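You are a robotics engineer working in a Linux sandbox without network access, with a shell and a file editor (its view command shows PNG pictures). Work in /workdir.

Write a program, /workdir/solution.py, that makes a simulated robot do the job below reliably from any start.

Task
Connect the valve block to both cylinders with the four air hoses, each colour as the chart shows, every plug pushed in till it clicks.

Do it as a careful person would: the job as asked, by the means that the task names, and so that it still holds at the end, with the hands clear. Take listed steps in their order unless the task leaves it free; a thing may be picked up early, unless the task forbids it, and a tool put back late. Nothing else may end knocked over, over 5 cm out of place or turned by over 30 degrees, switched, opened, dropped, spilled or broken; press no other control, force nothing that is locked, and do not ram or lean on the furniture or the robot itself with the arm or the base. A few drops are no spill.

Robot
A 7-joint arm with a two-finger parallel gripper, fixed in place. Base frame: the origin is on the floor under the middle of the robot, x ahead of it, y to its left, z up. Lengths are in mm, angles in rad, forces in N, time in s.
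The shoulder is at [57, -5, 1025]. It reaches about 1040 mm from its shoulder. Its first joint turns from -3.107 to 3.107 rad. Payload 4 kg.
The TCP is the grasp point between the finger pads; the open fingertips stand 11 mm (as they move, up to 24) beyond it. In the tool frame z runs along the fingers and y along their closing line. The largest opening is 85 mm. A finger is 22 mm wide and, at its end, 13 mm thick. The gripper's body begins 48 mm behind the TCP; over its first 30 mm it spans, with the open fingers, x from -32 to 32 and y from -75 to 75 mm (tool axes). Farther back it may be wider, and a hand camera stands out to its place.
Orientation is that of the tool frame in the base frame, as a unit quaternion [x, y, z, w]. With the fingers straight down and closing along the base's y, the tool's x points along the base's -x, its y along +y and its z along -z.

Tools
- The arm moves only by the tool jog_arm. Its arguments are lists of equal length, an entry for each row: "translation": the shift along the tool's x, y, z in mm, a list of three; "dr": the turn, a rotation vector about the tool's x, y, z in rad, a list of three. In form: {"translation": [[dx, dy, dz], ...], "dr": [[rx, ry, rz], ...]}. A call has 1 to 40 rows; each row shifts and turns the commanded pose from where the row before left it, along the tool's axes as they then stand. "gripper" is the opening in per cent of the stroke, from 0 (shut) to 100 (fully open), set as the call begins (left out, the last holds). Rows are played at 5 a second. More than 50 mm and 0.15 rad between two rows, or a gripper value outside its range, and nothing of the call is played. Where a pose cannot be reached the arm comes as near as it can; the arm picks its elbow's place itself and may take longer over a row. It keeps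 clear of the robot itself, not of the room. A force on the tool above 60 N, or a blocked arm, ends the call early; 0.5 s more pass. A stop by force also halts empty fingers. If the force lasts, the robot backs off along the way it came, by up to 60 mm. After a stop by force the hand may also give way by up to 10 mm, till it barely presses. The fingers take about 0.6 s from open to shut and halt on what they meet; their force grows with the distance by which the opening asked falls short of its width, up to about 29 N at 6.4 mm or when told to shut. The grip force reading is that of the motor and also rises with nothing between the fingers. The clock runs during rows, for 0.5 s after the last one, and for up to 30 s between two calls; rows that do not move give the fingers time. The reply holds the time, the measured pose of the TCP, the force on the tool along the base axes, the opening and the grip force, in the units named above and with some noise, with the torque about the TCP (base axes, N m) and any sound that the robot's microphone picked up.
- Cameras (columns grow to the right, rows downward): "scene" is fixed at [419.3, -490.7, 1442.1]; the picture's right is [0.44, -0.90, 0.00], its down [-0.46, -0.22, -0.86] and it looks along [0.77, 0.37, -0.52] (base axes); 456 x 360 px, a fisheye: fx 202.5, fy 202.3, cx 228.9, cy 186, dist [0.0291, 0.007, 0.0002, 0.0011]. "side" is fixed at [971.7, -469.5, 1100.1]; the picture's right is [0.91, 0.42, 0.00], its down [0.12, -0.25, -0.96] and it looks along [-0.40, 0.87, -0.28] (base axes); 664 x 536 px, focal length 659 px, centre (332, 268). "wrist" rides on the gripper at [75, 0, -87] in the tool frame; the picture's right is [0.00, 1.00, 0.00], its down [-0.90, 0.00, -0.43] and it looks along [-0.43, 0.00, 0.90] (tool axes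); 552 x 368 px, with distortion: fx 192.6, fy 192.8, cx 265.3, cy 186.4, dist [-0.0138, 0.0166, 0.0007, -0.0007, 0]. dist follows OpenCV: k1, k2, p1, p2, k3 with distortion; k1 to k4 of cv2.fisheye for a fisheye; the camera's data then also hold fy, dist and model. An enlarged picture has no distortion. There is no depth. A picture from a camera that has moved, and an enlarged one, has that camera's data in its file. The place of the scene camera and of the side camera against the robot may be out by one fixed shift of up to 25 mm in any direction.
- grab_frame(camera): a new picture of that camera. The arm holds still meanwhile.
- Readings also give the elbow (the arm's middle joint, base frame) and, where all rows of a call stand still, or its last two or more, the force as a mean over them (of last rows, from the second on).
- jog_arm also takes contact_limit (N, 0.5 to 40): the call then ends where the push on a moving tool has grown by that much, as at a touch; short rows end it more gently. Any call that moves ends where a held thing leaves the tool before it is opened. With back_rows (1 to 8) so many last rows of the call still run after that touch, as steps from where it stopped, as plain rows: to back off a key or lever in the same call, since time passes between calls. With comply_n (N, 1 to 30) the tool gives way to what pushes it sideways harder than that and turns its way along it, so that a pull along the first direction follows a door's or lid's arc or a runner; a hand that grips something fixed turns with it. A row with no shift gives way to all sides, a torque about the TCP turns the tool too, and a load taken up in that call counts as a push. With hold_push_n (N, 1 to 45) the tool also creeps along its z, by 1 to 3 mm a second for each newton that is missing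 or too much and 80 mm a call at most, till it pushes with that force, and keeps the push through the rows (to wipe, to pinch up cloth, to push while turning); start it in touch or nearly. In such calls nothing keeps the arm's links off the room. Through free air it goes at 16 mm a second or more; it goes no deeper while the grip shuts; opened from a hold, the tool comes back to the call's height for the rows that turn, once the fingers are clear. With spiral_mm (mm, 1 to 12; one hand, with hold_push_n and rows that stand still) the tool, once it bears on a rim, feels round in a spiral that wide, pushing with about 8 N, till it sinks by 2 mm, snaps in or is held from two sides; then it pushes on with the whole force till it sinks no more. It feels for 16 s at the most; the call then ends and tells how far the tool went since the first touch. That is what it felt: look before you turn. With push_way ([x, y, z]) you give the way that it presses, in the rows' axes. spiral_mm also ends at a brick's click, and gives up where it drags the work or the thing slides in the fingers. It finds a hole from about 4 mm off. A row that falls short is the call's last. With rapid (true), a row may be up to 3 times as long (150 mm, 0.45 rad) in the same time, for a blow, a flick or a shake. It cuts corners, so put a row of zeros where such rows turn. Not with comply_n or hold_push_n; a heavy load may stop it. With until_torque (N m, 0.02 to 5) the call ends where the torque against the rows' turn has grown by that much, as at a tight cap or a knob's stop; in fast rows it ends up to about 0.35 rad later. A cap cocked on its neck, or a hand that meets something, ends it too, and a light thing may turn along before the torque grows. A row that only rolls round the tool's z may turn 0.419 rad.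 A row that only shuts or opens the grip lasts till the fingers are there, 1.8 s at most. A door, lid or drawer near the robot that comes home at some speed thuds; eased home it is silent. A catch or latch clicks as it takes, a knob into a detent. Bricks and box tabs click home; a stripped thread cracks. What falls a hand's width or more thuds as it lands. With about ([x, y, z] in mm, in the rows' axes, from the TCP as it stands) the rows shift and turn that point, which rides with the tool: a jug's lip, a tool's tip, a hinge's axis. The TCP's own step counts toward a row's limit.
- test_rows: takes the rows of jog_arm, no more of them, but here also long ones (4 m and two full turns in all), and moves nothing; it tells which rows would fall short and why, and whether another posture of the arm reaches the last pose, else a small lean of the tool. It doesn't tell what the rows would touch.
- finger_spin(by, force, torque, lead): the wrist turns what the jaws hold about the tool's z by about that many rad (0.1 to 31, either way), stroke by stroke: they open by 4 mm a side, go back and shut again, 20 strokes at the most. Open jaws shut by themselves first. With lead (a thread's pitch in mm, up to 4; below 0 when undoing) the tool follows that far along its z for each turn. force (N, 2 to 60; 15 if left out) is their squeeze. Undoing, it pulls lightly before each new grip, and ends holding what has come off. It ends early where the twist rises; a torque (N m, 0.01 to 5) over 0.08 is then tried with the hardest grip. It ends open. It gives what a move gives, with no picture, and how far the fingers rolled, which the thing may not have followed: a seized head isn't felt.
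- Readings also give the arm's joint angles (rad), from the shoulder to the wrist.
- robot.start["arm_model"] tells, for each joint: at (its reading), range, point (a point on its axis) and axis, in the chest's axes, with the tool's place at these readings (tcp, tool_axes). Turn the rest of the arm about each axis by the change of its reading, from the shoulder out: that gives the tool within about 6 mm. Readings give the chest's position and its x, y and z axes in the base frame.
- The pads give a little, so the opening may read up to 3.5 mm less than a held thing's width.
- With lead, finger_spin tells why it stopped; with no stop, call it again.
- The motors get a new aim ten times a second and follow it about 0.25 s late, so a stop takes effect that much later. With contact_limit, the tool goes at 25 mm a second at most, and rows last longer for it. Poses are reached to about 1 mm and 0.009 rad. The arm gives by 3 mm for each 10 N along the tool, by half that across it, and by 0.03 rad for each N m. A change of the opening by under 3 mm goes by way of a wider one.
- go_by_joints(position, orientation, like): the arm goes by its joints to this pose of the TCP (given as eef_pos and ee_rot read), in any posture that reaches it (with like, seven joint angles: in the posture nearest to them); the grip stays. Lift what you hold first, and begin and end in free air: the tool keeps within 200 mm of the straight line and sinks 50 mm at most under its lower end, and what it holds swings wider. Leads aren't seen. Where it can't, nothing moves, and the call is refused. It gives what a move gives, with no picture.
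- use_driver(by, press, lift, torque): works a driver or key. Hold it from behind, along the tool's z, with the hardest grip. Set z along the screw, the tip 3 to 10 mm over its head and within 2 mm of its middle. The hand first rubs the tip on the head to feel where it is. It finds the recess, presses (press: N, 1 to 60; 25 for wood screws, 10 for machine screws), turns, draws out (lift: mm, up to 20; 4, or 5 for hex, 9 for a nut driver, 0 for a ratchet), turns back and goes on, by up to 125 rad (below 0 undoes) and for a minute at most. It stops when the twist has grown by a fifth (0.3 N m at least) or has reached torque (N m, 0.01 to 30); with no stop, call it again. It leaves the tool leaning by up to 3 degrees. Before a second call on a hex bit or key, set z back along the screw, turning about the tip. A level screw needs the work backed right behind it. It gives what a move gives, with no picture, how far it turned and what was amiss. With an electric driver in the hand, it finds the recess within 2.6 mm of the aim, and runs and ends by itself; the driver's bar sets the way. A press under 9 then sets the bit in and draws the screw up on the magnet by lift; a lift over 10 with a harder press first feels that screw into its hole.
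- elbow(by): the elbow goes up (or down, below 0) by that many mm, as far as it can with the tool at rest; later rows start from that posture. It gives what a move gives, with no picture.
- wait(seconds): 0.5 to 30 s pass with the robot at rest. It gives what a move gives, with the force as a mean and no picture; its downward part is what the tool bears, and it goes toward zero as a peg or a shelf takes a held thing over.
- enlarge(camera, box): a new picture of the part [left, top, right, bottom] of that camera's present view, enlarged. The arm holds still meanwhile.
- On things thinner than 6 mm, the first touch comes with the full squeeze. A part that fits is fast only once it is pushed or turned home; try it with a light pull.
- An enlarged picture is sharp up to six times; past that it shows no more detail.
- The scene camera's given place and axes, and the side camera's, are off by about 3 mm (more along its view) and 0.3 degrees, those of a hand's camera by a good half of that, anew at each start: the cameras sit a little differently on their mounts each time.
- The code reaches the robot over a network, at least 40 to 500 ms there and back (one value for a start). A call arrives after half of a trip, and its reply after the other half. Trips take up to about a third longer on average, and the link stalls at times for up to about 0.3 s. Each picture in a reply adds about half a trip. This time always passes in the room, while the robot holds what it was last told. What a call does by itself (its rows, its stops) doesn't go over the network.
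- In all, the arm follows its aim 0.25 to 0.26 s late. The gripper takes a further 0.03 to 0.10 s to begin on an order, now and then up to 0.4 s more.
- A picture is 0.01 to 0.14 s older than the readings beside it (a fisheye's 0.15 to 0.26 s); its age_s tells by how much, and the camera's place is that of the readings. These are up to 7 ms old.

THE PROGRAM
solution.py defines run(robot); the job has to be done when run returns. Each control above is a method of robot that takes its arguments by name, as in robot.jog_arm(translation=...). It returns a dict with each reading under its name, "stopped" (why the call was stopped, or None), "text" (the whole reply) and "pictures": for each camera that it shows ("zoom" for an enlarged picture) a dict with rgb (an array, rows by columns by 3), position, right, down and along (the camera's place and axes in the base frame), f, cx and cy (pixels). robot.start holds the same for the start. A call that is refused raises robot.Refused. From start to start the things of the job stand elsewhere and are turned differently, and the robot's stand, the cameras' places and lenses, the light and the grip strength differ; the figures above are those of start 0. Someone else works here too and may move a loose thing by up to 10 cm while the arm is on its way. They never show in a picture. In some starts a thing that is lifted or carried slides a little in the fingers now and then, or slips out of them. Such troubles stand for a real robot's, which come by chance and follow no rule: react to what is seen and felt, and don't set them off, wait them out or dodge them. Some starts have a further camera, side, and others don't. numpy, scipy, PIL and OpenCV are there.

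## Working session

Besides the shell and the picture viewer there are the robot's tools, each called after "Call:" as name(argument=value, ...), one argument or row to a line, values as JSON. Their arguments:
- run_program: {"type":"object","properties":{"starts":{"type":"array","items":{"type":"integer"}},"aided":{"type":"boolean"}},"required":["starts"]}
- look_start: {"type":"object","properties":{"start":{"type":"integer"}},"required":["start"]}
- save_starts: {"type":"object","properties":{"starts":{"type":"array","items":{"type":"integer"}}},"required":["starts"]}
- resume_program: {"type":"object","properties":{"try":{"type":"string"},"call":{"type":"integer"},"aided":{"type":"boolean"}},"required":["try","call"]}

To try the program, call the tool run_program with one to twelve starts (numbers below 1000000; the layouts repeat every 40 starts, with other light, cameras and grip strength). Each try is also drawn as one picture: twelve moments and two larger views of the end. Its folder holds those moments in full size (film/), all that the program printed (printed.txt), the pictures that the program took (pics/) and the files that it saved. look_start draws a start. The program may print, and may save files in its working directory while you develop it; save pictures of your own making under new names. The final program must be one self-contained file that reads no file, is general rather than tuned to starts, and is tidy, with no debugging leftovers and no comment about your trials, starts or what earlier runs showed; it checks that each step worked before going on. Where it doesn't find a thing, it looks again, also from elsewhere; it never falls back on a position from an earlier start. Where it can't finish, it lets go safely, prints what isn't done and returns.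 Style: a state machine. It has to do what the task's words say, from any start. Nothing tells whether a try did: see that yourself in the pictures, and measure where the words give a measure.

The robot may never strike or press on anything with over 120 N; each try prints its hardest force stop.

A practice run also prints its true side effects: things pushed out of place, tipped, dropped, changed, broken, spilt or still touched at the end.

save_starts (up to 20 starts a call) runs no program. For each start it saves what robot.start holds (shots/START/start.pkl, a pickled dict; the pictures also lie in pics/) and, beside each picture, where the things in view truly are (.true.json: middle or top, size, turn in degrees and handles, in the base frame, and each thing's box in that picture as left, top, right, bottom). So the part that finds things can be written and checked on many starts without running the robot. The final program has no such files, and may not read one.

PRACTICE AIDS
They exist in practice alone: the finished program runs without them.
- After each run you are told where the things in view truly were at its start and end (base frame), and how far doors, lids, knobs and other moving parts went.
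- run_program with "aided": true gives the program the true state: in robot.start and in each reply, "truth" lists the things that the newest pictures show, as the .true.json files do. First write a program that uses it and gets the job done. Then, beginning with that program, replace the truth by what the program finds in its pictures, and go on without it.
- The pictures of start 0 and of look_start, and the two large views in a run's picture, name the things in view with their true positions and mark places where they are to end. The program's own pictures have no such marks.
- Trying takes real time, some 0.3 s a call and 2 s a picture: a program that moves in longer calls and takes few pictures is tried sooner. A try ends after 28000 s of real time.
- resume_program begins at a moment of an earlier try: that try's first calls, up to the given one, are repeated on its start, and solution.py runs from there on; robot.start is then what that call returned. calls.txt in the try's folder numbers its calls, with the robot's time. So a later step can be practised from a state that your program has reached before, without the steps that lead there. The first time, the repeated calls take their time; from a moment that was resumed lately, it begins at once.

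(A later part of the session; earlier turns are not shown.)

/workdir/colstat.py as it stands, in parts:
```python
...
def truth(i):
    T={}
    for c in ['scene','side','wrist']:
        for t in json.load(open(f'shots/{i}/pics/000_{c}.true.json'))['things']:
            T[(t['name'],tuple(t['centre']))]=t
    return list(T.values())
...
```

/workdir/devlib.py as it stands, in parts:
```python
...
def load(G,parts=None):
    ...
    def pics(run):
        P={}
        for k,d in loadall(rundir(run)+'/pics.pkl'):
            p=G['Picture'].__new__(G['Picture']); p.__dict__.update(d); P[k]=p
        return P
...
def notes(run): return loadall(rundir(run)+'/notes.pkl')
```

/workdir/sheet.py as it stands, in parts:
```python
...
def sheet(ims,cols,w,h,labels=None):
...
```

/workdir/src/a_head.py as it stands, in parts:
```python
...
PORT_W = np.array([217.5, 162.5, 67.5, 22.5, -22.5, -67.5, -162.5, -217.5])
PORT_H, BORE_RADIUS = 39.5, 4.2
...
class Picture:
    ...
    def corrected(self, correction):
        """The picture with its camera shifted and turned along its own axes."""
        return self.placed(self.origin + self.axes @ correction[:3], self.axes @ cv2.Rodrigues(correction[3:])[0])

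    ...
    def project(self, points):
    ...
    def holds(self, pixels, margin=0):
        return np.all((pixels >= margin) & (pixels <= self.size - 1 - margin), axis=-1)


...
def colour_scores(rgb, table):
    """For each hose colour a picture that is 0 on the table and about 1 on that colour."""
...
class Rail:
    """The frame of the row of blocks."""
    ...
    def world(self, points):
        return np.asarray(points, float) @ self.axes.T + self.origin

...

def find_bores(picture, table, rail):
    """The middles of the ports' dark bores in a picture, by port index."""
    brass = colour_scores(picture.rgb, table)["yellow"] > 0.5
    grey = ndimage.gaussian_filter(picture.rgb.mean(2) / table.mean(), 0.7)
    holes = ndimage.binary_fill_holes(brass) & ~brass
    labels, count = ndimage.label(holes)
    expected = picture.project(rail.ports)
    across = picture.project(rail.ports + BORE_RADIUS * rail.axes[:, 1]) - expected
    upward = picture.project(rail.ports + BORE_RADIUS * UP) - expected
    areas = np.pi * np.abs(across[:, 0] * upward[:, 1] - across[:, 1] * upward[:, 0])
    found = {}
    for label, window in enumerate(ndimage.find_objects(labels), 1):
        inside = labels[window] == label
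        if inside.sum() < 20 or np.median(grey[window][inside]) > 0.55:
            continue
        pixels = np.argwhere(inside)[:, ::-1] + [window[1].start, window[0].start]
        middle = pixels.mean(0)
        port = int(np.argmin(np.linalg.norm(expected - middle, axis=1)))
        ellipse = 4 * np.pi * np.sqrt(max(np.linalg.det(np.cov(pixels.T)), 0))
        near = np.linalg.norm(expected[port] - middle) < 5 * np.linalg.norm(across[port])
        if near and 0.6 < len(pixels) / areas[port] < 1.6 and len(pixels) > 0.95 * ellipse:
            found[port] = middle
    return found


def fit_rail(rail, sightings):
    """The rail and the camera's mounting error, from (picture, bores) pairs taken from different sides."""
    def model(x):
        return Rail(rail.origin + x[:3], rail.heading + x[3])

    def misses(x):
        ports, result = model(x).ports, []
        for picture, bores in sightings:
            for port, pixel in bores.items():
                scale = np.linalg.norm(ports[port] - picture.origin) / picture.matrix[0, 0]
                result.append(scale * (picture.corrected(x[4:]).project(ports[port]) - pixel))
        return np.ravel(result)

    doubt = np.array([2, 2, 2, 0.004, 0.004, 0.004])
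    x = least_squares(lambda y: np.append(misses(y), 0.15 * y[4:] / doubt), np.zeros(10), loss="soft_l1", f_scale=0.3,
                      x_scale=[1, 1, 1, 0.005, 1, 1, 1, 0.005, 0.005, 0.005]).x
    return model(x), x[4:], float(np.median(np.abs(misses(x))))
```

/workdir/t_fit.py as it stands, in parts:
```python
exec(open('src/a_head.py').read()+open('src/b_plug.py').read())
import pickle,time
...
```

```bash
cd /workdir; cat src/b_plug.py; cat src/c_arm.py; cat src/dev.py; cat exp.py; cat devlib.py; cat colstat.py
```

```text
# ---------------------------------------------------------------- plugs

# A plug's axis points to its nipple and starts at the grasp point in the coloured sleeve.
# Each part is given as (place along the axis, radius) pairs.
NIPPLE = ((18.0, 3.6), (30.8, 3.6), (32.0, 2.4))
SLEEVE = ((-9.0, 6.8), (-8.3, 7.5), (17.3, 7.5), (18.0, 6.8))
TAIL = ((-16.0, 3.5), (-9.0, 5.0))
STUB = ((-26.0, 3.6), (-16.0, 3.0))
PLUG_RADIUS, SLEEVE_FRONT, PLUG_TIP, PLUG_END = 7.5, 18.0, 32.0, -16.0


@dataclass
class Plug:
    colour: str
    place: np.ndarray
    axis: np.ndarray
    misfit: float = 0.0

    def at(self, along):
        return self.place + along * self.axis


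def frame_of(axis, up):
    side = unit(np.cross(up, axis))
    return np.column_stack([axis, side, np.cross(axis, side)])


def plug_outline(picture, place, frame):
    """The points of a plug, in its own frame, that form its outline in the picture."""
    angles = np.linspace(0, 2 * np.pi, 40, endpoint=False)
    hulls = []
    for part in (NIPPLE, SLEEVE, TAIL, STUB):
        points = np.array([[s, r * np.cos(a), r * np.sin(a)] for s, r in part for a in angles])
        pixels = picture.project(place + points @ frame.T).astype(np.float32)
        order = cv2.convexHull(pixels, returnPoints=False).ravel()
        hulls.append((points[order], pixels[order]))
    outline = []
    for k, (points, _) in enumerate(hulls[:3]):
        closed = np.vstack([points, points[:1]])
        walked = np.append(0, np.cumsum(np.linalg.norm(np.diff(closed, axis=0), axis=1)))
        steps = np.arange(0, walked[-1], 0.8)
        even = np.column_stack([np.interp(steps, walked, closed[:, i]) for i in range(3)])
        for point, pixel in zip(even, picture.project(place + even @ frame.T)):
            if all(cv2.pointPolygonTest(hull, tuple(pixel), True) < -1.5 for j, (_, hull) in enumerate(hulls) if j != k):
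                outline.append(point)
    return np.array(outline)


def edge_distance(picture, table, colour):
    """Signed distance in pixels from the edge of all that is brass or of the colour."""
    scores = colour_scores(cv2.GaussianBlur(picture.rgb, (0, 0), 0.8), table)
    mask = np.clip(scores[colour], 0, None) + np.clip(scores["yellow"], 0, None) * (colour != "yellow") > 0.45
    mask = cv2.morphologyEx(mask.astype(np.uint8), cv2.MORPH_CLOSE, np.ones((3, 3))) > 0
    holes, _ = ndimage.label(~mask)
    mask |= np.bincount(holes.ravel())[holes] < 900
    return np.where(mask, 0.5 - ndimage.distance_transform_edt(mask), ndimage.distance_transform_edt(~mask) - 0.5)


def fit_plug(picture, distance, guess, doubt, up=UP):
    """Fit a plug's outline to the picture.

    doubt is how far the guess may be off: along, sideways, upward, in heading and in slope.
    """
    start = frame_of(guess.axis, up)
    scale = np.linalg.norm(guess.place - picture.origin) / picture.matrix[0, 0]

    def pose(x):
        return guess.place + start @ x[:3], start @ Rotation.from_euler("ZY", x[3:]).as_matrix()

    def gaps(x):
        place, frame = pose(x)
        pixels = picture.project(place + outline @ frame.T)
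        return scale * ndimage.map_coordinates(distance, pixels.T[::-1], order=1, mode="nearest")

    x = np.zeros(5)
    for softness in (2.0, 0.6, 0.25):
        outline = plug_outline(picture, *pose(x))
        x = least_squares(lambda y: np.append(gaps(y), 0.5 * y / doubt), x, loss="cauchy", f_scale=softness,
                          x_scale=[1, 1, 1, 0.05, 0.05], max_nfev=25).x
    place, frame = pose(x)
    return Plug(guess.colour, place, frame[:, 0], float(np.minimum(np.abs(gaps(x)), 2).mean()))

# ---------------------------------------------------------------- the arm

@dataclass
class Pose:
    """A pose of the hand: fingers down, camera behind the TCP as seen along the heading.

    The heading is not wrapped, so that it tells which way the wrist has to turn.
    lean is a level rotation vector that tips the whole hand.
    """
    place: np.ndarray
    heading: float
    lean: np.ndarray = field(default_factory=lambda: np.zeros(3))

    @property
    def rotation(self):
        return Rotation.from_rotvec(self.lean) * Rotation.from_rotvec(self.heading * UP) * FINGERS_DOWN

    def shifted(self, by):
        return Pose(self.place + by, self.heading, self.lean)

    def at_height(self, z):
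        return self.shifted((z - self.place[2]) * UP)

    def toward(self, other, part):
        return Pose(*(a + part * (b - a) for a, b in ((self.place, other.place), (self.heading, other.heading),
                                                      (self.lean, other.lean))))


def lean_toward(heading, angle):
    """The lean that makes the fingers point that far toward a heading."""
    return angle * np.cross(level(heading), UP)


class Kinematics:
    """The arm's joints, to choose a posture with the elbow up and the wrist free to turn."""

    def __init__(self, start):
        model = start["arm_model"]
        chest, origin = np.array(start["chest axes"]), np.array(start["chest position"])
        self.zero, self.limit = np.array(model["at"]), np.array(model["range"])[:, 1]
        self.points, self.axes = np.array(model["point"]) @ chest + origin, unit(np.array(model["axis"]) @ chest)
        self.tcp, self.tool = np.array(model["tcp"]) @ chest + origin, (np.array(model["tool_axes"]) @ chest).T
        self.shoulder = np.append(self.points[0, :2], self.points[1, 2])
        self.hand_length = np.linalg.norm(self.tcp - self.points[5])
        self.reach = sum(np.linalg.norm(self.points[i] - self.points[j]) for i, j in ((1, 3), (3, 5))) - REACH_MARGIN

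    def forward(self, joints):
        turn, shift, points, axes = np.eye(3), np.zeros(3), [], []
        for point, axis, angle in zip(self.points, self.axes, joints - self.zero):
            points.append(turn @ point + shift)
            axes.append(turn @ axis)
            step = cv2.Rodrigues(axis * angle)[0]
            turn, shift = turn @ step, shift + turn @ (point - step @ point)
        return turn @ self.tcp + shift, turn @ self.tool, np.array(points), np.array(axes)

    def azimuth(self, place):
        return heading_of(place - self.shoulder)

    def roll(self, pose):
        """The angle of the last joint with the elbow straight up; the elbow can add ROLL_LIMIT - pi to it."""
        return pose.heading + np.pi - self.azimuth(pose.place)

    def posture(self, pose):
        joints = np.array([self.azimuth(pose.place), 0.7, 0, 1.6, 0, 0.85, self.roll(pose)])
        goal = pose.rotation.as_matrix()
        for _ in range(60):
            tcp, tool, points, axes = self.forward(joints)
            error = np.append((pose.place - tcp) / 300, cv2.Rodrigues(goal @ tool.T)[0])
            jacobian = np.vstack([np.cross(axes, tcp - points).T / 300, axes.T])
            inverse = jacobian.T @ np.linalg.inv(jacobian @ jacobian.T + 1e-4 * np.eye(6))
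            wish = -np.sign(joints) * np.maximum(np.abs(joints) - self.limit + 0.5, 0) * [1, 1, 1, 0, 1, 1, 1]
            wish[2] -= 0.15 * joints[2]
            step = inverse @ (error - jacobian @ wish) + wish
            joints += step * min(1, 0.4 / max(np.abs(step).max(), 1e-9))
        return joints

    def stretch(self, pose):
        """How far the wrist would be beyond its reach."""
        wrist = pose.place - self.hand_length * pose.rotation.apply(UP)
        return np.linalg.norm(wrist - self.shoulder) - self.reach

    def within_reach(self, pose):
        """The pose, leaned outward as far as is needed to reach it."""
        for angle in np.arange(0, 0.7, 0.02):
            leaned = Pose(pose.place, pose.heading, pose.lean + lean_toward(self.azimuth(pose.place), angle))
            if self.stretch(leaned) <= 0:
                break
        return leaned


class Arm:
    """Moves the hand through poses, keeps track of the commanded one and takes pictures."""

    def __init__(self, robot):
        self.robot, self.reply = robot, robot.start
        self.kinematics = Kinematics(robot.start)
        self.adopt_reading()
        self.wide = Picture(robot.start["pictures"]["wrist"])
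        tool = Rotation.from_quat(robot.start["ee_rot"]).as_matrix()
        self.camera_place, self.camera_axes = (self.wide.origin - self.tcp) @ tool, tool.T @ self.wide.axes
        self.correction = np.zeros(6)

    @property
    def tcp(self):
        return np.array(self.reply["eef_pos"])

    @property
    def gap(self):
        return self.reply["finger_gap"]

    @property
    def force(self):
        return np.array(self.reply.get("mean force", self.reply["force"]))

    def adopt_reading(self):
        """Take the measured pose as the commanded one, with the heading that the wrist stands at."""
        turn = Rotation.from_quat(self.reply["ee_rot"]) * FINGERS_DOWN.inv()
        z = turn.apply(UP)
        lean = np.cross(UP, z) / np.sinc(np.arccos(np.clip(z[2], -1, 1)) / np.pi)
        heading = (Rotation.from_rotvec(lean).inv() * turn).as_rotvec()[2]
        near = self.reply["joint angles"][6] - np.pi + self.kinematics.azimuth(self.tcp)
        self.pose = Pose(self.tcp, near + wrap(heading - near), lean)

    def nearest_turn(self, pose, roll=0.0):
        """The same pose with the whole turn of the wrist that is nearest to a roll."""
        off = self.kinematics.roll(pose) - roll
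        return Pose(pose.place, pose.heading + wrap(off) - off, pose.lean)

    def move(self, *poses, step=45.0, turn=0.14, rest=0, **options):
        """Go through the poses in straight lines; tells whether the last one was reached."""
        path = [self.pose]
        for pose in poses:
            last = path[-1]
            angle = abs(pose.heading - last.heading) + np.linalg.norm(pose.lean - last.lean)
            count = int(np.ceil(max(np.linalg.norm(pose.place - last.place) / step, angle / turn, 1)))
            path += [last.toward(pose, (i + 1) / count) for i in range(count)]
        path += [path[-1]] * rest
        for first in range(0, len(path) - 1, 40):
            part = path[first:first + 41]
            back = [pose.rotation.inv() for pose in part]
            self.reply = self.robot.jog_arm(
                translation=[r.apply(b.place - a.place).tolist() for r, a, b in zip(back, part, part[1:])],
                dr=[(a * b.inv()).as_rotvec().tolist() for a, b in zip(back, back[1:])], **options)
            self.pose = part[-1]
            trace("move", self.pose, options, self.reply)  #DEV
            if self.reply["stopped"] or "out of reach" in self.reply["text"]:
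                self.adopt_reading()
                return False
        return True

    def grip(self, gap):
        self.move(self.pose, rest=2, gripper=100 * gap / FULL_GAP)

    def jump(self, pose):
        """Go to a pose in free air, in a good posture."""
        try:
            self.reply = self.robot.go_by_joints(position=pose.place.tolist(), orientation=pose.rotation.as_quat().tolist(),
                                                 like=self.kinematics.posture(pose).tolist())
        except self.robot.Refused as why:
            trace("refused", pose, str(why))  #DEV
            return self.move(pose)
        trace("jump", pose, {}, self.reply)  #DEV
        self.adopt_reading()
        if self.reply["stopped"]:
            return False
        self.pose = Pose(pose.place, self.pose.heading + wrap(pose.heading - self.pose.heading), pose.lean)
        return True

    def look(self, name=None):
        picture = Picture(self.robot.grab_frame(camera="wrist")["pictures"]["wrist"])
        return keep(name, picture.corrected(self.correction))

    def zoom(self, point, times, name=None):
        """An enlarged picture around a point."""
        tool = Rotation.from_quat(self.reply["ee_rot"]).as_matrix()
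        view = self.wide.placed(self.tcp + tool @ self.camera_place, tool @ self.camera_axes).corrected(self.correction)
        half = view.size / times / 2
        middle = np.clip(view.project(point), half, view.size - half)
        box = np.round(np.append(middle - half, middle + half)).astype(int).tolist()
        picture = Picture(self.robot.enlarge(camera="wrist", box=box)["pictures"]["zoom"])
        return keep(name, picture.corrected(self.correction))

    def in_tool_frame(self, picture):
        return picture.placed(self.camera_place, self.camera_axes).corrected(self.correction)
import pickle as _pk, time as _tm
_KEPT={}; _LOG=open('log.txt','w') if __name__!='offline' else None
def keep(name,picture):
    if name and _LOG:
        k='%03d_%s'%(len(_KEPT),name); _KEPT[k]=1
        _pk.dump((k,picture.__dict__),open('pics.pkl','ab')); trace('pic',k)
    return picture
def note(name,obj):
    if _LOG: _pk.dump((name,obj),open('notes.pkl','ab'))
_RAIL=[None]
def _f(v,n=1):
    if isinstance(v,np.ndarray): return '['+' '.join('%.*f'%(n,x) for x in v.ravel())+']'
    if isinstance(v,(float,np.floating)): return '%.2f'%v
    if type(v).__name__=='Pose':
        r=_RAIL[0]
        return 'P(%s %.0f l%.2f)'%(_f(r.local(v.place) if r else v.place),np.degrees(v.heading-(r.heading if r else 0)),np.linalg.norm(v.lean))
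    if type(v).__name__=='Plug':
        r=_RAIL[0]
        return '%s(%s h%.0f s%.0f m%.2f)'%(v.colour,_f(r.local(v.place)),np.degrees(wrap(heading_of(v.axis)-r.heading)),np.degrees(np.arcsin(v.axis[2])),v.misfit)
    if isinstance(v,(list,tuple)): return '('+' '.join(_f(x) for x in v)+')'
    return str(v)
def trace(*a):
    if a[0] in('move','jump'):
        o=a[3]; ex=[l for l in o['text'].split('\n') if l.split(':')[0] not in ('t','eef_pos','ee_rot','force','moment','finger_gap','grasp_force','joint angles','elbow','chest position','chest axes',"joints allow a turn about the tool's z of",'mean force')]
        s='  %.0f %s %s %s err%s F%s gap %.1f q3 %.1f q7 %.2f %s'%(o['t'],a[0],_f(a[1]),a[2] or '',_f(np.array(o['eef_pos'])-a[1].place),_f(np.array(o.get('mean force',o['force']))@(_RAIL[0].axes if _RAIL[0] else np.eye(3))),o['finger_gap'],o['joint angles'][2],o['joint angles'][6],' | '.join(e[:150] for e in ex))
    else: s=' '.join(_f(x) for x in a)
    if _LOG: _LOG.write(s+'\n'); _LOG.flush()
    else: print(s)
def run(robot):
    arm=Arm(robot); kin=arm.kinematics
    rail=find_rail(arm.wide); table=table_colour(arm.wide.rgb)
    az=kin.azimuth(arm.tcp)
    for d in (0,0.6,-0.6):
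        if rail: break
        arm.jump(arm.nearest_turn(Pose(kin.shoulder*[1,1,0]+340*level(az+d)+1100*UP,az+d)))
        rail=find_rail(arm.look('search'))
    _RAIL[0]=rail; trace('rail',rail.origin,rail.heading)
    S=[]
    for w,turn,pitch in ((-130,0.5,0.1),(0,0,0.3),(130,-0.5,0.1)):
        h=rail.heading+turn
        pose=Pose(rail.world([0,w,150])-(60 if turn else 20)*level(h),h,lean_toward(h,pitch))
        if not S: arm.jump(arm.nearest_turn(pose.at_height(rail.table+220),-np.pi)); arm.move(pose,rest=1)
        else: arm.move(arm.nearest_turn(pose,kin.roll(arm.pose)),rest=1)
        table=table_colour(arm.look('w').rgb)
        p=arm.zoom(rail.world([0,w,PORT_H]),2.2,'ports'); S.append((p,find_bores(p,table,rail))); trace(list(S[-1][1]))
    rail,arm.correction,m=fit_rail(rail,S); _RAIL[0]=rail
    print('rail',rail.origin,rail.heading,arm.correction,m,arm.camera_place); note('rail',(rail.origin,rail.heading,arm.correction,table))
    arm.move(arm.nearest_turn(Pose(rail.world([20,0,330]),rail.heading,lean_toward(rail.heading,0.0)),kin.roll(arm.pose)),rest=1); arm.look('chart')
    for w in (-330,330):
        arm.jump(arm.nearest_turn(Pose(rail.world([-60,w,220]),rail.heading))); arm.move(arm.pose)
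        arm.look('over'); arm.zoom(rail.world([-30,w,0]),1.6,'overz')
import pickle,glob,re
from sheet import sheet
def loadall(path):
    out=[]
    with open(path,'rb') as f:
        while True:
            try: out.append(pickle.load(f))
            except EOFError: return out
def load(G,parts=None):
    n=G['__name__']; G['__name__']='offline'
    import sys,types; sys.modules.setdefault('offline',types.ModuleType('offline'))
    for f in sorted(glob.glob('src/[a-z]_*.py'))+['src/dev.py']: exec(compile(open(f).read(),f,'exec'),G)
    G['__name__']=n
    def pics(run):
        P={}
        for k,d in loadall(rundir(run)+'/pics.pkl'):
            p=G['Picture'].__new__(G['Picture']); p.__dict__.update(d); P[k]=p
        return P
    G['pics']=pics; G['np'].set_printoptions(precision=2,suppress=True,linewidth=200)
def rundir(run): return run if '/' in str(run) else sorted(glob.glob('runs/%03d_*'%int(run)))[-1]
def notes(run): return loadall(rundir(run)+'/notes.pkl')
from lib0 import *
import json
np.set_printoptions(precision=2,suppress=True,linewidth=200)
def truth(i):
    T={}
    for c in ['scene','side','wrist']:
        for t in json.load(open(f'shots/{i}/pics/000_{c}.true.json'))['things']:
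            T[(t['name'],tuple(t['centre']))]=t
    return list(T.values())
def start(i): return pickle.load(open(f'shots/{i}/start.pkl','rb'))
if __name__=='__main__':
  for i in range(0,40,2):
    p=start(i)['pictures']['wrist']; im=p['rgb'].astype(np.float32)
    g=im[:200].reshape(-1,3); br=g.sum(1); tab=np.median(g[br>np.percentile(br,70)],0)
    out=[]
    for c in ['red','yellow','green','blue']:
        L=[]
        for t in truth(i):
            if t['name']==c+' plug':
                u,v=proj(p,np.array(t['centre'])+[0,0,2])[0]
                if 3<u<548 and 3<v<200:
                    w=im[int(v)-2:int(v)+3,int(u)-2:int(u)+3].reshape(-1,3); s=(w.max(1)-w.min(1)); L.append(w[np.argsort(s)[-6:]].mean(0)/tab)
        out.append(c[0]+str(L[0]) if L else '')
    print(i,tab,*out)
```

```bash
cd /workdir; cat sheet.py; cat runs/010_start4/log.txt; for d in runs/010_*; do echo $d; grep -E '^\(' $d/log.txt | tr '\n' ' '; echo; cat $d/printed.txt; done; python3 -c "
import json;print(json.dumps(json.load(open('shots/4/pics/000_wrist.true.json')))[:3000])"
```

```text
import pickle,sys,numpy as np,cv2
def sheet(ims,cols,w,h,labels=None):
    rows=(len(ims)+cols-1)//cols
    S=np.zeros((rows*h,cols*w,3),np.uint8)
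    for i,im in enumerate(ims):
        if im is None: continue
        s=min(w/im.shape[1],h/im.shape[0])
        r=cv2.resize(im,(int(im.shape[1]*s),int(im.shape[0]*s)),interpolation=cv2.INTER_AREA if s<1 else cv2.INTER_CUBIC)
        y,x=(i//cols)*h,(i%cols)*w
        S[y:y+r.shape[0],x:x+r.shape[1]]=r
        if labels: cv2.putText(S,str(labels[i]),(x+4,y+18),0,0.6,(255,0,255),2)
    return S
if __name__=='__main__':
    D=[pickle.load(open(f'shots/{i}/start.pkl','rb')) for i in range(40)]
    for i,d in enumerate(D):
        print(i,d['eef_pos'],d['ee_rot'],d['chest position'],{c:(p['rgb'].shape[:2],round(p['f']),p.get('model'),np.round(p['position']).tolist()) for c,p in d['pictures'].items()})
    for c in ['scene','wrist','side']:
        for k in range(2):
            ims=[d['pictures'][c]['rgb'] if c in d['pictures'] else None for d in D[k*20:k*20+20]]
            cv2.imwrite(f'tmp/{c}{k}.png',sheet(ims,4,480,340,list(range(k*20,k*20+20)))[:,:,::-1])
  18 jump P([397.4 41.4 1100.0] -353 l0.00)  err[-0.2 0.3 -0.3] F[-1.0 0.0 -0.2] gap 85.5 q3 0.8 q7 -3.07 
pic 000_search
rail [403.6 375.8 735.9] 0.79
  22 jump P([-52.7 -158.8 220.0] -331 l0.10)  err[0.2 0.0 -0.6] F[0.5 -0.5 -0.7] gap 85.5 q3 0.0 q7 -2.24 
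  30 move P([-52.7 -158.8 157.8] -11 l0.10)  err[-0.9 0.5 2.1] F[0.2 0.2 -0.3] gap 85.5 q3 -1.3 q7 2.49 
  32 move P([-52.7 -158.8 150.0] 29 l0.10)  err[-0.8 -0.1 1.2] F[-0.6 0.5 0.5] gap 85.5 q3 -1.5 q7 3.06 
pic 001_w
pic 002_ports
(7 6 5)
  36 move P([-20.0 0.0 150.0] 0 l0.30)  err[-3.1 -0.9 3.4] F[-0.2 -0.1 -0.4] gap 85.5 q3 -1.3 q7 2.05 
pic 003_w
pic 004_ports
(5 4 3 2)
  38 move P([-52.7 158.8 150.0] -29 l0.10)  err[1.0 1.2 4.9] F[0.0 0.4 -0.7] gap 85.5 q3 -1.2 q7 1.46 
pic 005_w
pic 006_ports
(0 1)
  42 move P([20.0 -0.0 330.0] 0 l0.00)  err[1.0 -0.4 -3.2] F[0.8 0.3 -0.8] gap 85.5 q3 -1.4 q7 2.54 
pic 007_chart
  58 jump P([-60.0 -330.0 220.0] -360 l0.00)  err[-0.0 -0.5 0.1] F[-0.4 0.4 -0.5] gap 85.5 q3 -0.0 q7 -2.54 
  58 move P([-60.0 -330.0 220.0] -360 l0.00)  err[-0.1 -0.3 -0.2] F[-0.0 0.1 0.1] gap 85.5 q3 -0.0 q7 -2.54 
pic 008_over
pic 009_overz
  75 jump P([-60.0 330.0 220.0] 0 l0.00)  err[-0.4 -0.3 -0.1] F[-0.9 0.2 1.0] gap 85.5 q3 -0.0 q7 2.47 
  76 move P([-60.0 330.0 220.0] -0 l0.00)  err[-0.2 -0.3 0.3] F[0.1 -0.1 -0.3] gap 85.5 q3 -0.0 q7 2.47 
pic 010_over
pic 011_overz
runs/010_start1
(7 6 5) (2 5 4 3) (0 1 2) 
rail [402.70410022 445.39836801 741.00973801] 0.7861004897749716 [-9.72331501e-01 -4.79542007e+00  2.38012387e+00 -2.48829277e-02
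 -1.50057889e-04 -1.82622665e-03] 0.16988990713453417 [ 75.    1.2 -88. ]
runs/010_start10
(6) (5 4 3 2) (0 1) 
rail [436.21555428 337.25694056 744.84137694] 0.786752474988178 [-3.21999202e-01  4.65378473e-01  2.77561227e+00 -3.42598966e-04
 -1.23503115e-03  6.95437845e-04] 0.0225644536161288 [ 75.7008486   -0.34859915 -87.6       ]
runs/010_start18
(7 6) (5 4 3 2) (0 1 2) 
rail [437.3037148  409.43468173 743.22441716] 0.7842744747768908 [ 2.82742103e+00 -2.16118747e+00  1.24482277e+00 -2.17541324e-02
 -5.72599412e-03  8.98645984e-04] 0.10624663776724022 [ 74.3   0.3 -88.1]
runs/010_start19
(7 6 5) (2 5 4 3) (0 1 2) 
rail [ 449.76833361 -120.82986609  741.68849543] 0.0017703520610320134 [ 3.88809736e-01 -4.23460753e+00  3.18593068e+00 -2.58885581e-02
 -2.63376552e-03  1.28999885e-03] 0.17006354849412952 [ 7.44247020e+01 -4.90247020e-02 -8.77490247e+01]
runs/010_start20
() (2) () 
rail [450.68658392  33.07974485 741.90963939] -0.0002845725430218125 [ 1.11297526e-07 -2.59735479e-08 -4.24168495e-08  1.45669412e-11
  5.91381064e-11  4.57474919e-12] 1.8712845821668845e-10 [ 75.8   0.5 -88.1]
runs/010_start21
(6 5) (4 3 2 5) (0 1) 
rail [507.17108688 408.52368251 744.6697518 ] 0.7864315663839732 [-3.02761767 -1.4651133  -0.59058617 -0.01769529  0.00829837  0.00402891] 0.08642109217726773 [ 75.9  -0.8 -88. ]
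runs/010_start23
(7 6) (3 2 5 4) (0 1) 
rail [437.60176937 338.7278561  744.91384598] 0.7867080854479377 [-1.26604692e+00  6.67098576e-01  8.92507369e-01 -1.74933717e-03
 -4.44916008e-04 -7.87643364e-04] 0.02348824453347692 [ 74.4   0.8 -87.9]
runs/010_start36
(7) (5 4 3 2) (0 1) 
rail [497.73479732  29.47745298 745.83917748] 0.0005971104513207382 [-1.33601089e+00 -1.08940972e+00 -1.11432622e+00  1.14425191e-04
 -1.44667582e-03  2.95465480e-03] 0.033713997990185235 [ 74.7  -0.1 -87.8]
runs/010_start37
(7 6 5) (3 2 5 4) (0 1 2) 
rail [402.08932493 373.11966507 742.00945168] 0.7880020024951705 [-1.55144108e+00 -3.01924696e+00  2.52053794e+00 -2.19808689e-02
 -4.56745116e-04 -2.67416627e-03] 0.16115047076709602 [ 75.6  -0.7 -87.7]
runs/010_start38
(7 6 5) (4 3 2 5) (0 1 2) 
rail [472.84112212 302.57229859 742.04933588] 0.7860278358764639 [ 5.47528369e-01 -3.29263371e+00  2.16366105e+00 -2.04770538e-02
 -5.45518957e-04 -1.68208840e-03] 0.16310654218034362 [ 75.   -0.8 -87.7]
runs/010_start4
(7 6 5) (5 4 3 2) (0 1) 
rail [401.27068065 373.42122999 741.44986663] 0.7854883329937022 [-2.31638810e+00 -4.05362322e+00 -1.09057807e+00 -1.75874010e-02
  6.42693822e-03  2.26810398e-03] 0.12902046501324427 [ 75.499049     0.55099905 -87.9       ]
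runs/010_start7
(7 6 5) (3 2 5 4) (0 1 2) 
rail [437.78224584 338.38252663 741.79271033] 0.7834305663762193 [ 1.17204603e+00 -5.30442293e+00 -7.48345451e-01 -2.00213067e-02
 -8.85696047e-04 -3.04373703e-04] 0.204934017061063 [ 74.3  -0.6 -87.6]
{"time_s": 0.0, "things": [{"name": "red air hose", "centre": [644.0, 212.0, 743.0], "corners": [[716.0, 261.0, 742.0], [690.0, 289.0, 742.0], [559.0, 137.0, 747.0], [606.0, 121.0, 747.0]], "top_z": 747.0, "box": [298, 186, 343, 229]}, {"name": "red plug", "centre": [551.0, 116.0, 747.0], "size": [15.0, 15.0, 48.0], "yaw": -19.0, "tilt": 90, "foot_top_z": [740.0, 755.0], "box": [286, 179, 309, 189]}, {"name": "red plug", "centre": [598.0, 99.0, 747.0], "size": [15.0, 15.0, 48.0], "yaw": -19.0, "tilt": 90, "foot_top_z": [740.0, 755.0], "box": [277, 198, 299, 208]}, {"name": "blue air hose", "centre": [105.0, 636.0, 743.0], "corners": [[174.0, 690.0, 742.0], [0.0, 621.0, 747.0], [16.0, 571.0, 747.0], [192.0, 654.0, 743.0]], "top_z": 747.0}, {"name": "blue plug", "centre": [-21.0, 611.0, 747.0], "size": [15.0, 15.0, 48.0], "yaw": -64.0, "tilt": 90, "foot_top_z": [740.0, 755.0]}, {"name": "blue plug", "centre": [-6.0, 564.0, 747.0], "size": [15.0, 15.0, 48.0], "yaw": -71.0, "tilt": 90, "foot_top_z": [740.0, 755.0]}, {"name": "yellow air hose", "centre": [185.0, 657.0, 745.0], "corners": [[244.0, 721.0, 748.0], [90.0, 616.0, 747.0], [106.0, 584.0, 747.0], [269.0, 692.0, 743.0]], "top_z": 748.0}, {"name": "yellow plug", "centre": [71.0, 603.0, 747.0], "size": [15.0, 15.0, 48.0], "yaw": -56.0, "tilt": 90, "foot_top_z": [739.0, 756.0]}, {"name": "yellow plug", "centre": [87.0, 571.0, 747.0], "size": [15.0, 15.0, 48.0], "yaw": -56.0, "tilt": 90, "foot_top_z": [739.0, 756.0]}, {"name": "green air hose", "centre": [838.0, 81.0, 743.0], "corners":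 [[906.0, 142.0, 743.0], [734.0, 52.0, 747.0], [757.0, 9.0, 747.0], [926.0, 117.0, 742.0]], "top_z": 747.0, "box": [250, 250, 298, 299]}, {"name": "green plug", "centre": [714.0, 42.0, 747.0], "size": [15.0, 15.0, 48.0], "yaw": -62.0, "tilt": 90, "foot_top_z": [740.0, 755.0], "box": [256, 236, 268, 252]}, {"name": "green plug", "centre": [737.0, -2.0, 747.0], "size": [15.0, 15.0, 48.0], "yaw": -62.0, "tilt": 90, "foot_top_z": [740.0, 755.0], "box": [239, 243, 251, 259]}]}
```

```bash
cd /workdir; cat > t1.py <<'E'
from devlib import *; load(globals())
ims=[];L=[]
for s in (4,20,37):
    P=pics(f'runs/010_start{s}')
    for k,p in P.items():
        if 'ports' in k: ims.append(p.rgb); L.append(f'{s} {k}')
sheet(ims,3,552,368,L)
E
python3 t1.py; ls tmp | head
```

```text
a.png
rails.pkl
scene0.png
scene1.png
side0.png
side1.png
wrist0.png
wrist1.png
```

```bash
cd /workdir; cat >> sheet.py <<'E'
E
cat >> devlib.py <<'E'
def view(ims,cols=3,w=552,h=368,labels=None,name='tmp/a.png'):
    import cv2; cv2.imwrite(name,sheet(ims,cols,w,h,labels)[:,:,::-1])
E
sed -i 's/^sheet(ims,3,552,368,L)/view(ims,3,552,368,L)/' t1.py; python3 t1.py; python3 -c "
from colstat import *
n={}
for i in range(40):
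  for t in truth(i): n[t['name']]=n.get(t['name'],0)+1
print(n)"
```

```text
{'red air hose': 40, 'red plug': 80, 'blue air hose': 40, 'blue plug': 80, 'yellow air hose': 40, 'yellow plug': 80, 'green air hose': 40, 'green plug': 80, 'hose chart': 7}
```

View /workdir/tmp/a.png

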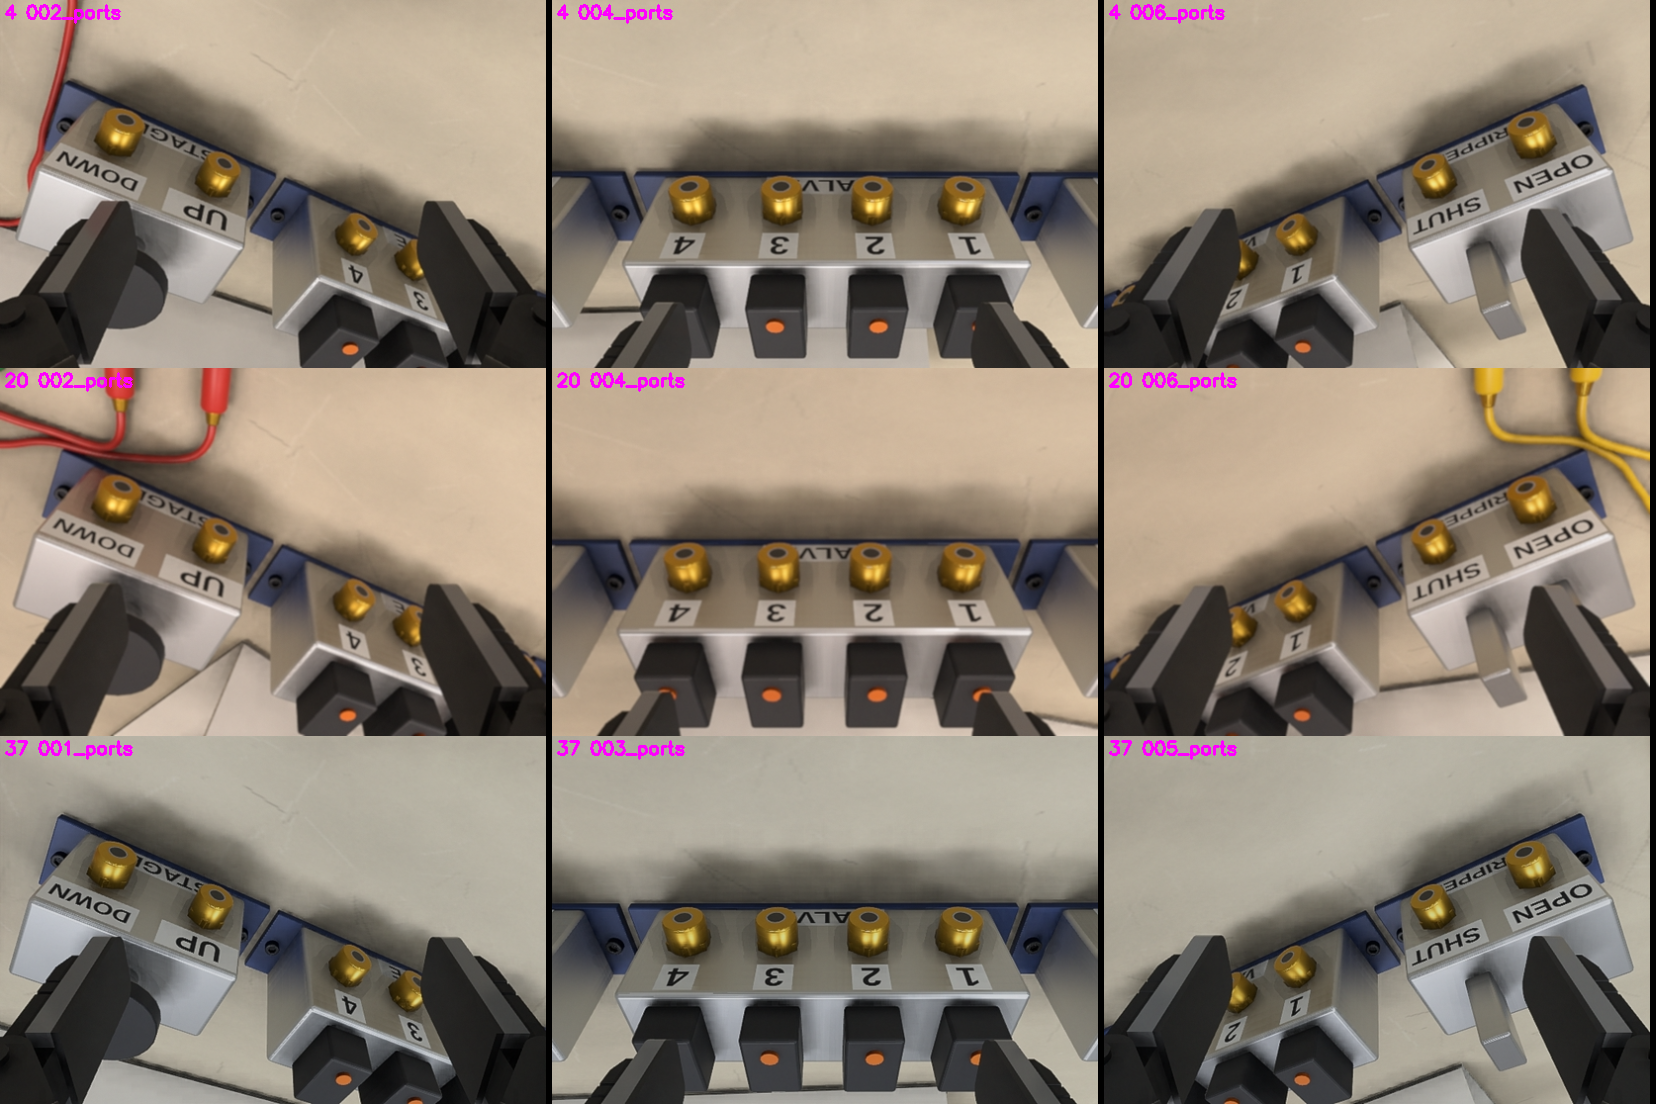

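```bash
cd /workdir; python3 - <<'E'
s=open('src/a_head.py').read()
a=s.index('def find_bores'); b=s.index('def fit_rail')
s=s[:a]+'''def find_bores(picture, table, rail, search=12.0):
    """The middles of the ports' bores in a picture, by port index: dark discs in brass rings."""
    brass = np.clip(colour_scores(picture.rgb, table)["yellow"], 0, 0.7)
    pitch, size = 0.25, 7.5
    radius = np.hypot(*np.meshgrid(*[np.arange(-size, size + pitch, pitch)] * 2))
    template = np.clip(radius - BORE_RADIUS, -0.6, 0.6).astype(np.float32)
    steps = np.arange(-search - size, search + size + pitch, pitch)
    face = np.stack([np.zeros((len(steps),) * 2), *np.meshgrid(steps, steps)], axis=-1) @ rail.axes.T
    found = {}
    for index, port in enumerate(rail.ports):
        if not picture.holds(picture.project(port), 15):
            continue
        pixels = picture.project(port + face).astype(np.float32)
        match = cv2.matchTemplate(cv2.remap(brass, pixels, None, cv2.INTER_LINEAR), template, cv2.TM_CCOEFF_NORMED)
        if match.max() > 0.75:
            peak = np.array(ndimage.center_of_mass(np.maximum(match - match.max() + 0.05, 0)))
            _, w, h = 0, *(peak[::-1] * pitch - search)
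            found[index] = picture.project(port + rail.axes @ [0, w, h])
            trace('bore', index, float(match.max()), w, h)  #DEV
    return found


'''+s[b:]
open('src/a_head.py','w').write(s)
E
cat > t2.py <<'E'
from devlib import *; load(globals())
import pickle
D={}
for d in sorted(glob.glob('runs/010_*')):
    P=pics(d); o,h,c,table=dict(notes(d))['rail']; rail=Rail(o,h)
    S=[]
    out=[]
    trace=lambda *a: out.append('%d:%.2f'%a[1:3])
    for k,p in P.items():
        if 'ports' in k: S.append((p,find_bores(p,table,rail))); out.append('|')
    print(d,*out); D[d]=(rail,S)
keys=list(D)
def res(x,prior=True):
    L=np.column_stack([np.zeros(8),PORT_W,np.full(8,PORT_H)])+x[:24].reshape(8,3)
    r=[]
    for i,k in enumerate(keys):
        y=x[24+10*i:34+10*i]; rail,S=D[k]
        ports=Rail(rail.origin+y[:3],rail.heading+y[3]).world(L)
        for p,b in S:
            q=p.corrected(y[4:])
            for j,px in b.items(): r+=list(np.linalg.norm(ports[j]-p.origin)/p.matrix[0,0]*(q.project(ports[j])-px))
        if prior: r+=list(0.1*y[4:]/[2,2,2,.004,.004,.004])
    if prior: r+=list(x[:24]*0.002)
    return np.array(r)
x=least_squares(res,np.zeros(24+10*len(keys)),x_scale=np.r_[np.ones(24),np.tile([1,1,1,.005,1,1,1,.005,.005,.005],len(keys))],loss='soft_l1',f_scale=0.2,max_nfev=15).x
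print(np.column_stack([np.zeros(8),PORT_W,np.full(8,PORT_H)])+x[:24].reshape(8,3)); print(np.abs(res(x,False)).mean())
for i,k in enumerate(keys):
    y=x[24+10*i:34+10*i]; print(k,D[k][0].origin+y[:3],D[k][0].heading+y[3],y[4:7],y[7:]*1000)
E
time python3 t2.py
```

```text
runs/010_start1 4:0.77 5:0.85 6:0.87 7:0.87 | 2:0.87 3:0.88 4:0.88 5:0.89 | 0:0.79 1:0.86 2:0.84 5:1.00 |
runs/010_start10 5:0.84 6:0.88 7:0.81 | 2:0.88 3:0.88 4:0.87 5:0.89 | 0:0.87 1:0.87 2:0.83 |
runs/010_start18 5:0.87 6:0.89 7:0.89 | 2:0.87 3:0.87 4:0.87 5:0.90 | 0:0.86 1:0.87 2:0.86 |
runs/010_start19 4:1.00 5:0.87 6:0.89 7:0.78 | 2:0.85 3:0.86 4:0.86 5:0.89 | 0:0.84 1:0.85 2:0.84 |
runs/010_start20 5:0.85 6:0.86 7:0.86 | 2:0.85 3:0.85 4:0.84 5:0.87 | 1:0.87 2:0.82 5:1.00 |
runs/010_start21 4:0.87 5:0.86 6:0.86 7:0.82 | 2:0.84 3:0.84 4:0.85 5:0.87 | 0:0.83 1:0.85 2:0.81 |
runs/010_start23 2:1.00 4:1.00 5:0.87 6:0.89 7:0.90 | 2:0.90 3:0.90 4:0.90 5:0.91 | 0:0.89 1:0.89 2:0.85 |
runs/010_start36 4:1.00 5:0.84 6:0.86 7:0.89 | 2:0.88 3:0.89 4:0.89 5:0.91 | 0:0.87 1:0.89 2:0.84 |
runs/010_start37 5:0.87 6:0.87 7:0.88 | 2:0.88 3:0.88 4:0.88 5:0.89 | 0:0.87 1:0.89 2:0.86 5:0.99 |
runs/010_start38 4:1.00 5:0.88 6:0.89 7:0.89 | 2:0.88 3:0.87 4:0.86 5:0.88 | 0:0.86 1:0.87 2:0.86 |
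runs/010_start4 4:0.82 5:0.86 6:0.88 7:0.88 | 2:0.89 3:0.88 4:0.88 5:0.90 | 0:0.86 1:0.87 2:0.84 |
runs/010_start7 3:1.00 4:1.00 5:0.86 6:0.88 7:0.88 | 2:0.86 3:0.88 4:0.88 5:0.88 | 0:0.86 1:0.87 2:0.85 |
[[  -0.1   217.88   39.52]
 [  -0.13  162.36   39.47]
 [   0.92   68.92   37.78]
 [  -1.16   22.53   40.81]
 [  -2.26  -22.47   42.32]
 [   1.19  -69.25   37.35]
 [  -0.12 -162.59   39.44]
 [  -0.23 -218.13   39.43]]
0.49551047428030054
runs/010_start1 [402.74 444.96 741.74] 0.7877748453602254 [0.23 0.12 1.21] [-1.16 -7.31 -3.45]
runs/010_start10 [436.64 337.99 744.57] 0.7862679010946136 [-0.11  0.62  1.07] [-0.46 -1.75  1.1 ]
runs/010_start18 [437.64 409.55 742.91] 0.7847888302555026 [0.85 1.1  0.26] [-5.19  1.83  1.86]
runs/010_start19 [ 449.4  -120.56  742.46] 0.0014480726323585972 [0.17 0.68 1.69] [-1.96 -0.97  1.12]
runs/010_start20 [448.77  31.36 742.9 ] -0.002219577486706749 [ 0.96 -0.86  1.29] [ 3.97 -3.1   1.28]
runs/010_start21 [506.87 408.61 743.7 ] 0.7856343295677859 [-0.42  0.48 -1.5 ] [-3.57 -3.63  4.6 ]
runs/010_start23 [437.66 338.3  744.89] 0.7893372046832394 [0.45 0.99 0.57] [  2.7  -11.33  -4.19]
runs/010_start36 [498.77  29.65 744.68] 0.0008026400203429201 [-0.3  -0.54 -1.92] [ 3.32 -5.71  1.98]
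runs/010_start37 [400.9  373.28 742.75] 0.7850101554631627 [-1.35  1.24  1.69] [0.48 2.72 0.1 ]
runs/010_start38 [472.48 302.38 742.48] 0.7850475281787038 [-0.09  0.25  0.92] [-2.01  2.49  0.01]
runs/010_start4 [401.44 373.8  740.68] 0.7858575277360023 [-0.47 -0.62 -1.84] [ 0.68 -1.53  2.21]
runs/010_start7 [437.77 337.88 741.78] 0.7846913009283173 [ 0.77 -0.73 -1.35] [ 4.48 -1.37 -0.51]
real	0m20.498s
user	0m22.019s
sys	0m0.220s
```

```bash
cd /workdir; sed -i 's/if match.max() > 0.75:/if 0.8 < match.max() < 0.98:/' src/a_head.py; cat >> t2.py <<'E'
L=np.column_stack([np.zeros(8),PORT_W,np.full(8,PORT_H)])+x[:24].reshape(8,3)
for i,k in enumerate(keys[:4]):
    y=x[24+10*i:34+10*i]; rail,S=D[k]
    ports=Rail(rail.origin+y[:3],rail.heading+y[3]).world(L)
    for p,b in S:
        q=p.corrected(y[4:]); print(k,{j:np.linalg.norm(ports[j]-p.origin)/p.matrix[0,0]*(q.project(ports[j])-px) for j,px in b.items()})
E
python3 t2.py | tail -34
```

```text
runs/010_start7 5:0.86 6:0.88 7:0.88 | 2:0.86 3:0.88 4:0.88 5:0.88 | 0:0.86 1:0.87 2:0.85 |
[[   0.03  217.95   39.58]
 [   0.    162.33   39.55]
 [   0.97   68.98   37.92]
 [  -0.14   22.79   39.43]
 [  -1.71  -22.51   41.62]
 [   1.06  -69.13   37.7 ]
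 [  -0.09 -162.44   39.5 ]
 [  -0.2  -218.04   39.43]]
0.09877851589225703
runs/010_start1 [402.4  445.47 741.88] 0.7859053919180606 [-0.56  0.31  1.25] [-1.73 -0.79 -1.96]
runs/010_start10 [436.75 338.05 744.32] 0.7865714625874676 [-0.11  0.73  1.17] [-0.21 -1.54  0.86]
runs/010_start18 [437.68 409.64 742.85] 0.784882613542371 [0.95 1.23 0.21] [-5.23  1.9   1.71]
runs/010_start19 [ 449.46 -120.67  742.68] 0.001280185220397114 [0.13 0.67 1.75] [-3.41 -0.77  2.14]
runs/010_start20 [448.09  31.63 743.23] -0.002734082612430201 [ 0.52 -0.87  1.3 ] [5.03 0.87 2.03]
runs/010_start21 [506.92 408.65 743.68] 0.7859473067630516 [-0.32  0.66 -1.56] [-3.31 -3.75  4.  ]
runs/010_start23 [438.06 339.57 743.78] 0.786577977976526 [-0.55  0.66 -0.15] [-1.3  -2.46 -0.79]
runs/010_start36 [499.13  29.65 744.31] 0.00046809211202673286 [-0.74 -0.71 -2.03] [ 1.56 -3.38  3.23]
runs/010_start37 [401.69 373.11 742.41] 0.7876822382540092 [-0.78  0.93  1.44] [-2.23 -2.79 -2.25]
runs/010_start38 [472.53 302.33 742.46] 0.7857996770051119 [0.25 0.52 1.04] [-0.98  0.93 -1.16]
runs/010_start4 [401.54 373.65 740.77] 0.7864103912735839 [-0.53 -0.6  -1.91] [ 0.23 -1.88  2.36]
runs/010_start7 [437.67 338.12 741.75] 0.7841321222457729 [ 0.6  -0.86 -1.51] [ 3.06  0.83 -0.  ]
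runs/010_start1 {5: array([0.04, 0.06]), 6: array([0.02, 0.04]), 7: array([0.  , 0.01])}
runs/010_start1 {2: array([-0.06,  0.02]), 3: array([-0.04, -0.03]), 4: array([-0.04, -0.11]), 5: array([0., 0.])}
runs/010_start1 {1: array([-0.02,  0.03]), 2: array([ 0.08, -0.04])}
runs/010_start10 {5: array([ 0.08, -0.19]), 6: array([-0. , -0.1]), 7: array([-0.07, -0.07])}
runs/010_start10 {2: array([0.01, 0.18]), 3: array([0.01, 0.16]), 4: array([0.09, 0.13]), 5: array([0.02, 0.19])}
runs/010_start10 {0: array([ 0.01, -0.08]), 1: array([-0.01, -0.05]), 2: array([-0.12, -0.1 ])}
runs/010_start18 {5: array([-0.12, -0.3 ]), 6: array([-0.02, -0.01]), 7: array([-0.03,  0.05])}
runs/010_start18 {2: array([ 0.11, -0.07]), 3: array([ 0.14, -0.04]), 4: array([ 0.09, -0.  ]), 5: array([0.04, 0.07])}
runs/010_start18 {0: array([-0.03,  0.07]), 1: array([-0.04,  0.08]), 2: array([-0.09,  0.03])}
runs/010_start19 {5: array([ 0.03, -0.04]), 6: array([-0.08,  0.03])}
runs/010_start19 {2: array([0.01, 0.01]), 3: array([ 0.01, -0.05]), 4: array([ 0.13, -0.08]), 5: array([0.05, 0.01])}
runs/010_start19 {0: array([-0.05,  0.05]), 1: array([-0.01,  0.01]), 2: array([-0.01,  0.06])}
```

```bash
cd /workdir; cat > t3.py <<'E'
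from devlib import *; load(globals())
import sys
D={}
trace=lambda *a:0
for d in sorted(glob.glob('runs/%s_*'%sys.argv[1])):
    P=pics(d); o,h,c,table=dict(notes(d))['rail']; rail=Rail(o,h)
    D[d]=(rail,[(p,find_bores(p,table,rail)) for k,p in P.items() if 'ports' in k])
keys=list(D)
def lay(g):
    c,s,v=190+g[0],28+g[1],23+g[2]
    return np.column_stack([np.array([0,0,1,1,1,1,0,0])*g[3],[c+s,c-s,3*v,v,-v,-3*v,-c+s,-c-s],PORT_H+np.array([0,0,1,1,1,1,0,0])*g[4]])
def res(x,prior=True,fix=0):
    L=lay(x[:5]); r=[]
    for i,k in enumerate(keys):
        y=x[5+10*i:15+10*i]; rail,S=D[k]
        ports=Rail(rail.origin+y[:3],rail.heading+y[3]).world(L)
        for p,b in S:
            q=p.corrected(y[4:])
            for j,px in b.items(): r+=list(np.linalg.norm(ports[j]-p.origin)/p.matrix[0,0]*(q.project(ports[j])-px))
        if prior: r+=list(0.1*y[4:]/[2,2,2,.004,.004,.004])
    if prior: r+=list(x[:5]*fix)
    return np.array(r)
for fix in ([0,0,0,0,0],[0,0,0,99,99],[99]*5):
  x=least_squares(res,np.zeros(5+10*len(keys)),args=(True,np.array(fix)),x_scale=np.r_[np.ones(5),np.tile([1,1,1,.005,1,1,1,.005,.005,.005],len(keys))],loss='soft_l1',f_scale=0.2,max_nfev=15).x
  print(x[:5],np.abs(res(x,False)).mean(), np.array([D[k][0].origin[2]+x[7+10*i] for i,k in enumerate(keys)]))
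for i,k in enumerate(keys):
    y=x[5+10*i:15+10*i]; print(k,D[k][0].origin+y[:3],D[k][0].heading+y[3],y[4:7],y[7:]*1000)
E
time python3 t3.py 010
cat > t1.py <<'E'
from devlib import *; load(globals())
ims=[];L=[]
for s in (4,20,37,23):
    P=pics(f'runs/010_start{s}')
    for k,p in P.items():
        if 'chart' in k or k.endswith('over'): ims.append(p.rgb); L.append(f'{s} {k}')
view(ims,3,552,368,L)
E
python3 t1.py
```

```text
[ 0.08  0.08  0.02 -0.23  0.25] 0.09994835682187081 [740.28 740.99 741.51 741.11 740.27 743.62 740.96 741.22 740.79 740.77 739.36 740.65]
[-0.14  0.   -0.01 -0.   -0.  ] 0.10361585594916635 [740.93 741.91 742.02 741.75 741.54 743.57 741.77 742.25 741.39 741.42 740.07 741.24]
[-0.  0.  0. -0. -0.] 0.1058928839486219 [740.6  741.58 741.67 741.44 741.25 743.26 741.45 741.93 741.05 741.07 739.77 740.89]
runs/010_start1 [403.38 446.08 740.6 ] 0.786063995709439 [-1.26  0.7   1.17] [-1.57  1.32 -2.35]
runs/010_start10 [437.57 339.02 741.58] 0.7856221663274652 [-0.12  0.82  2.26] [ 1.91 -0.85  0.79]
runs/010_start18 [438.31 410.72 741.67] 0.7834800027792923 [1.82 2.26 0.12] [-2.64 -0.08  1.45]
runs/010_start19 [ 450.71 -120.69  741.44] 0.0008365676863738581 [-0.06  1.07  1.8 ] [-3.71  0.21  1.79]
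runs/010_start20 [449.07  30.68 741.25] -0.00031254096885075883 [ 0.14 -1.46  1.53] [ 3.21 -1.21 -0.82]
runs/010_start21 [507.95 409.29 743.26] 0.7866254305116651 [ 0.28  2.52 -2.03] [ 1.2  -7.38  1.62]
runs/010_start23 [439.15 340.23 741.45] 0.7869024471984846 [-1.04  0.89  0.61] [ 0.49 -1.47 -1.57]
runs/010_start36 [500.27  29.55 741.93] -4.302233106337635e-05 [-1.71 -1.36 -1.23] [-0.01  0.53  3.41]
runs/010_start37 [402.86 373.66 741.05] 0.788419516673593 [-1.38  1.66  1.49] [-0.63 -1.88 -3.24]
runs/010_start38 [473.48 303.16 741.07] 0.7854573537766802 [0.1  1.12 1.15] [-0.02  1.53 -1.68]
runs/010_start4 [402.53 374.16 739.77] 0.7867463121352037 [-1.18 -0.4  -2.14] [-0.92 -0.41  1.82]
runs/010_start7 [438.38 338.97 740.89] 0.7832559928039332 [ 0.93 -0.37 -1.87] [ 2.65  0.07 -0.3 ]
real	0m41.284s
user	0m45.297s
sys	0m0.220s
```

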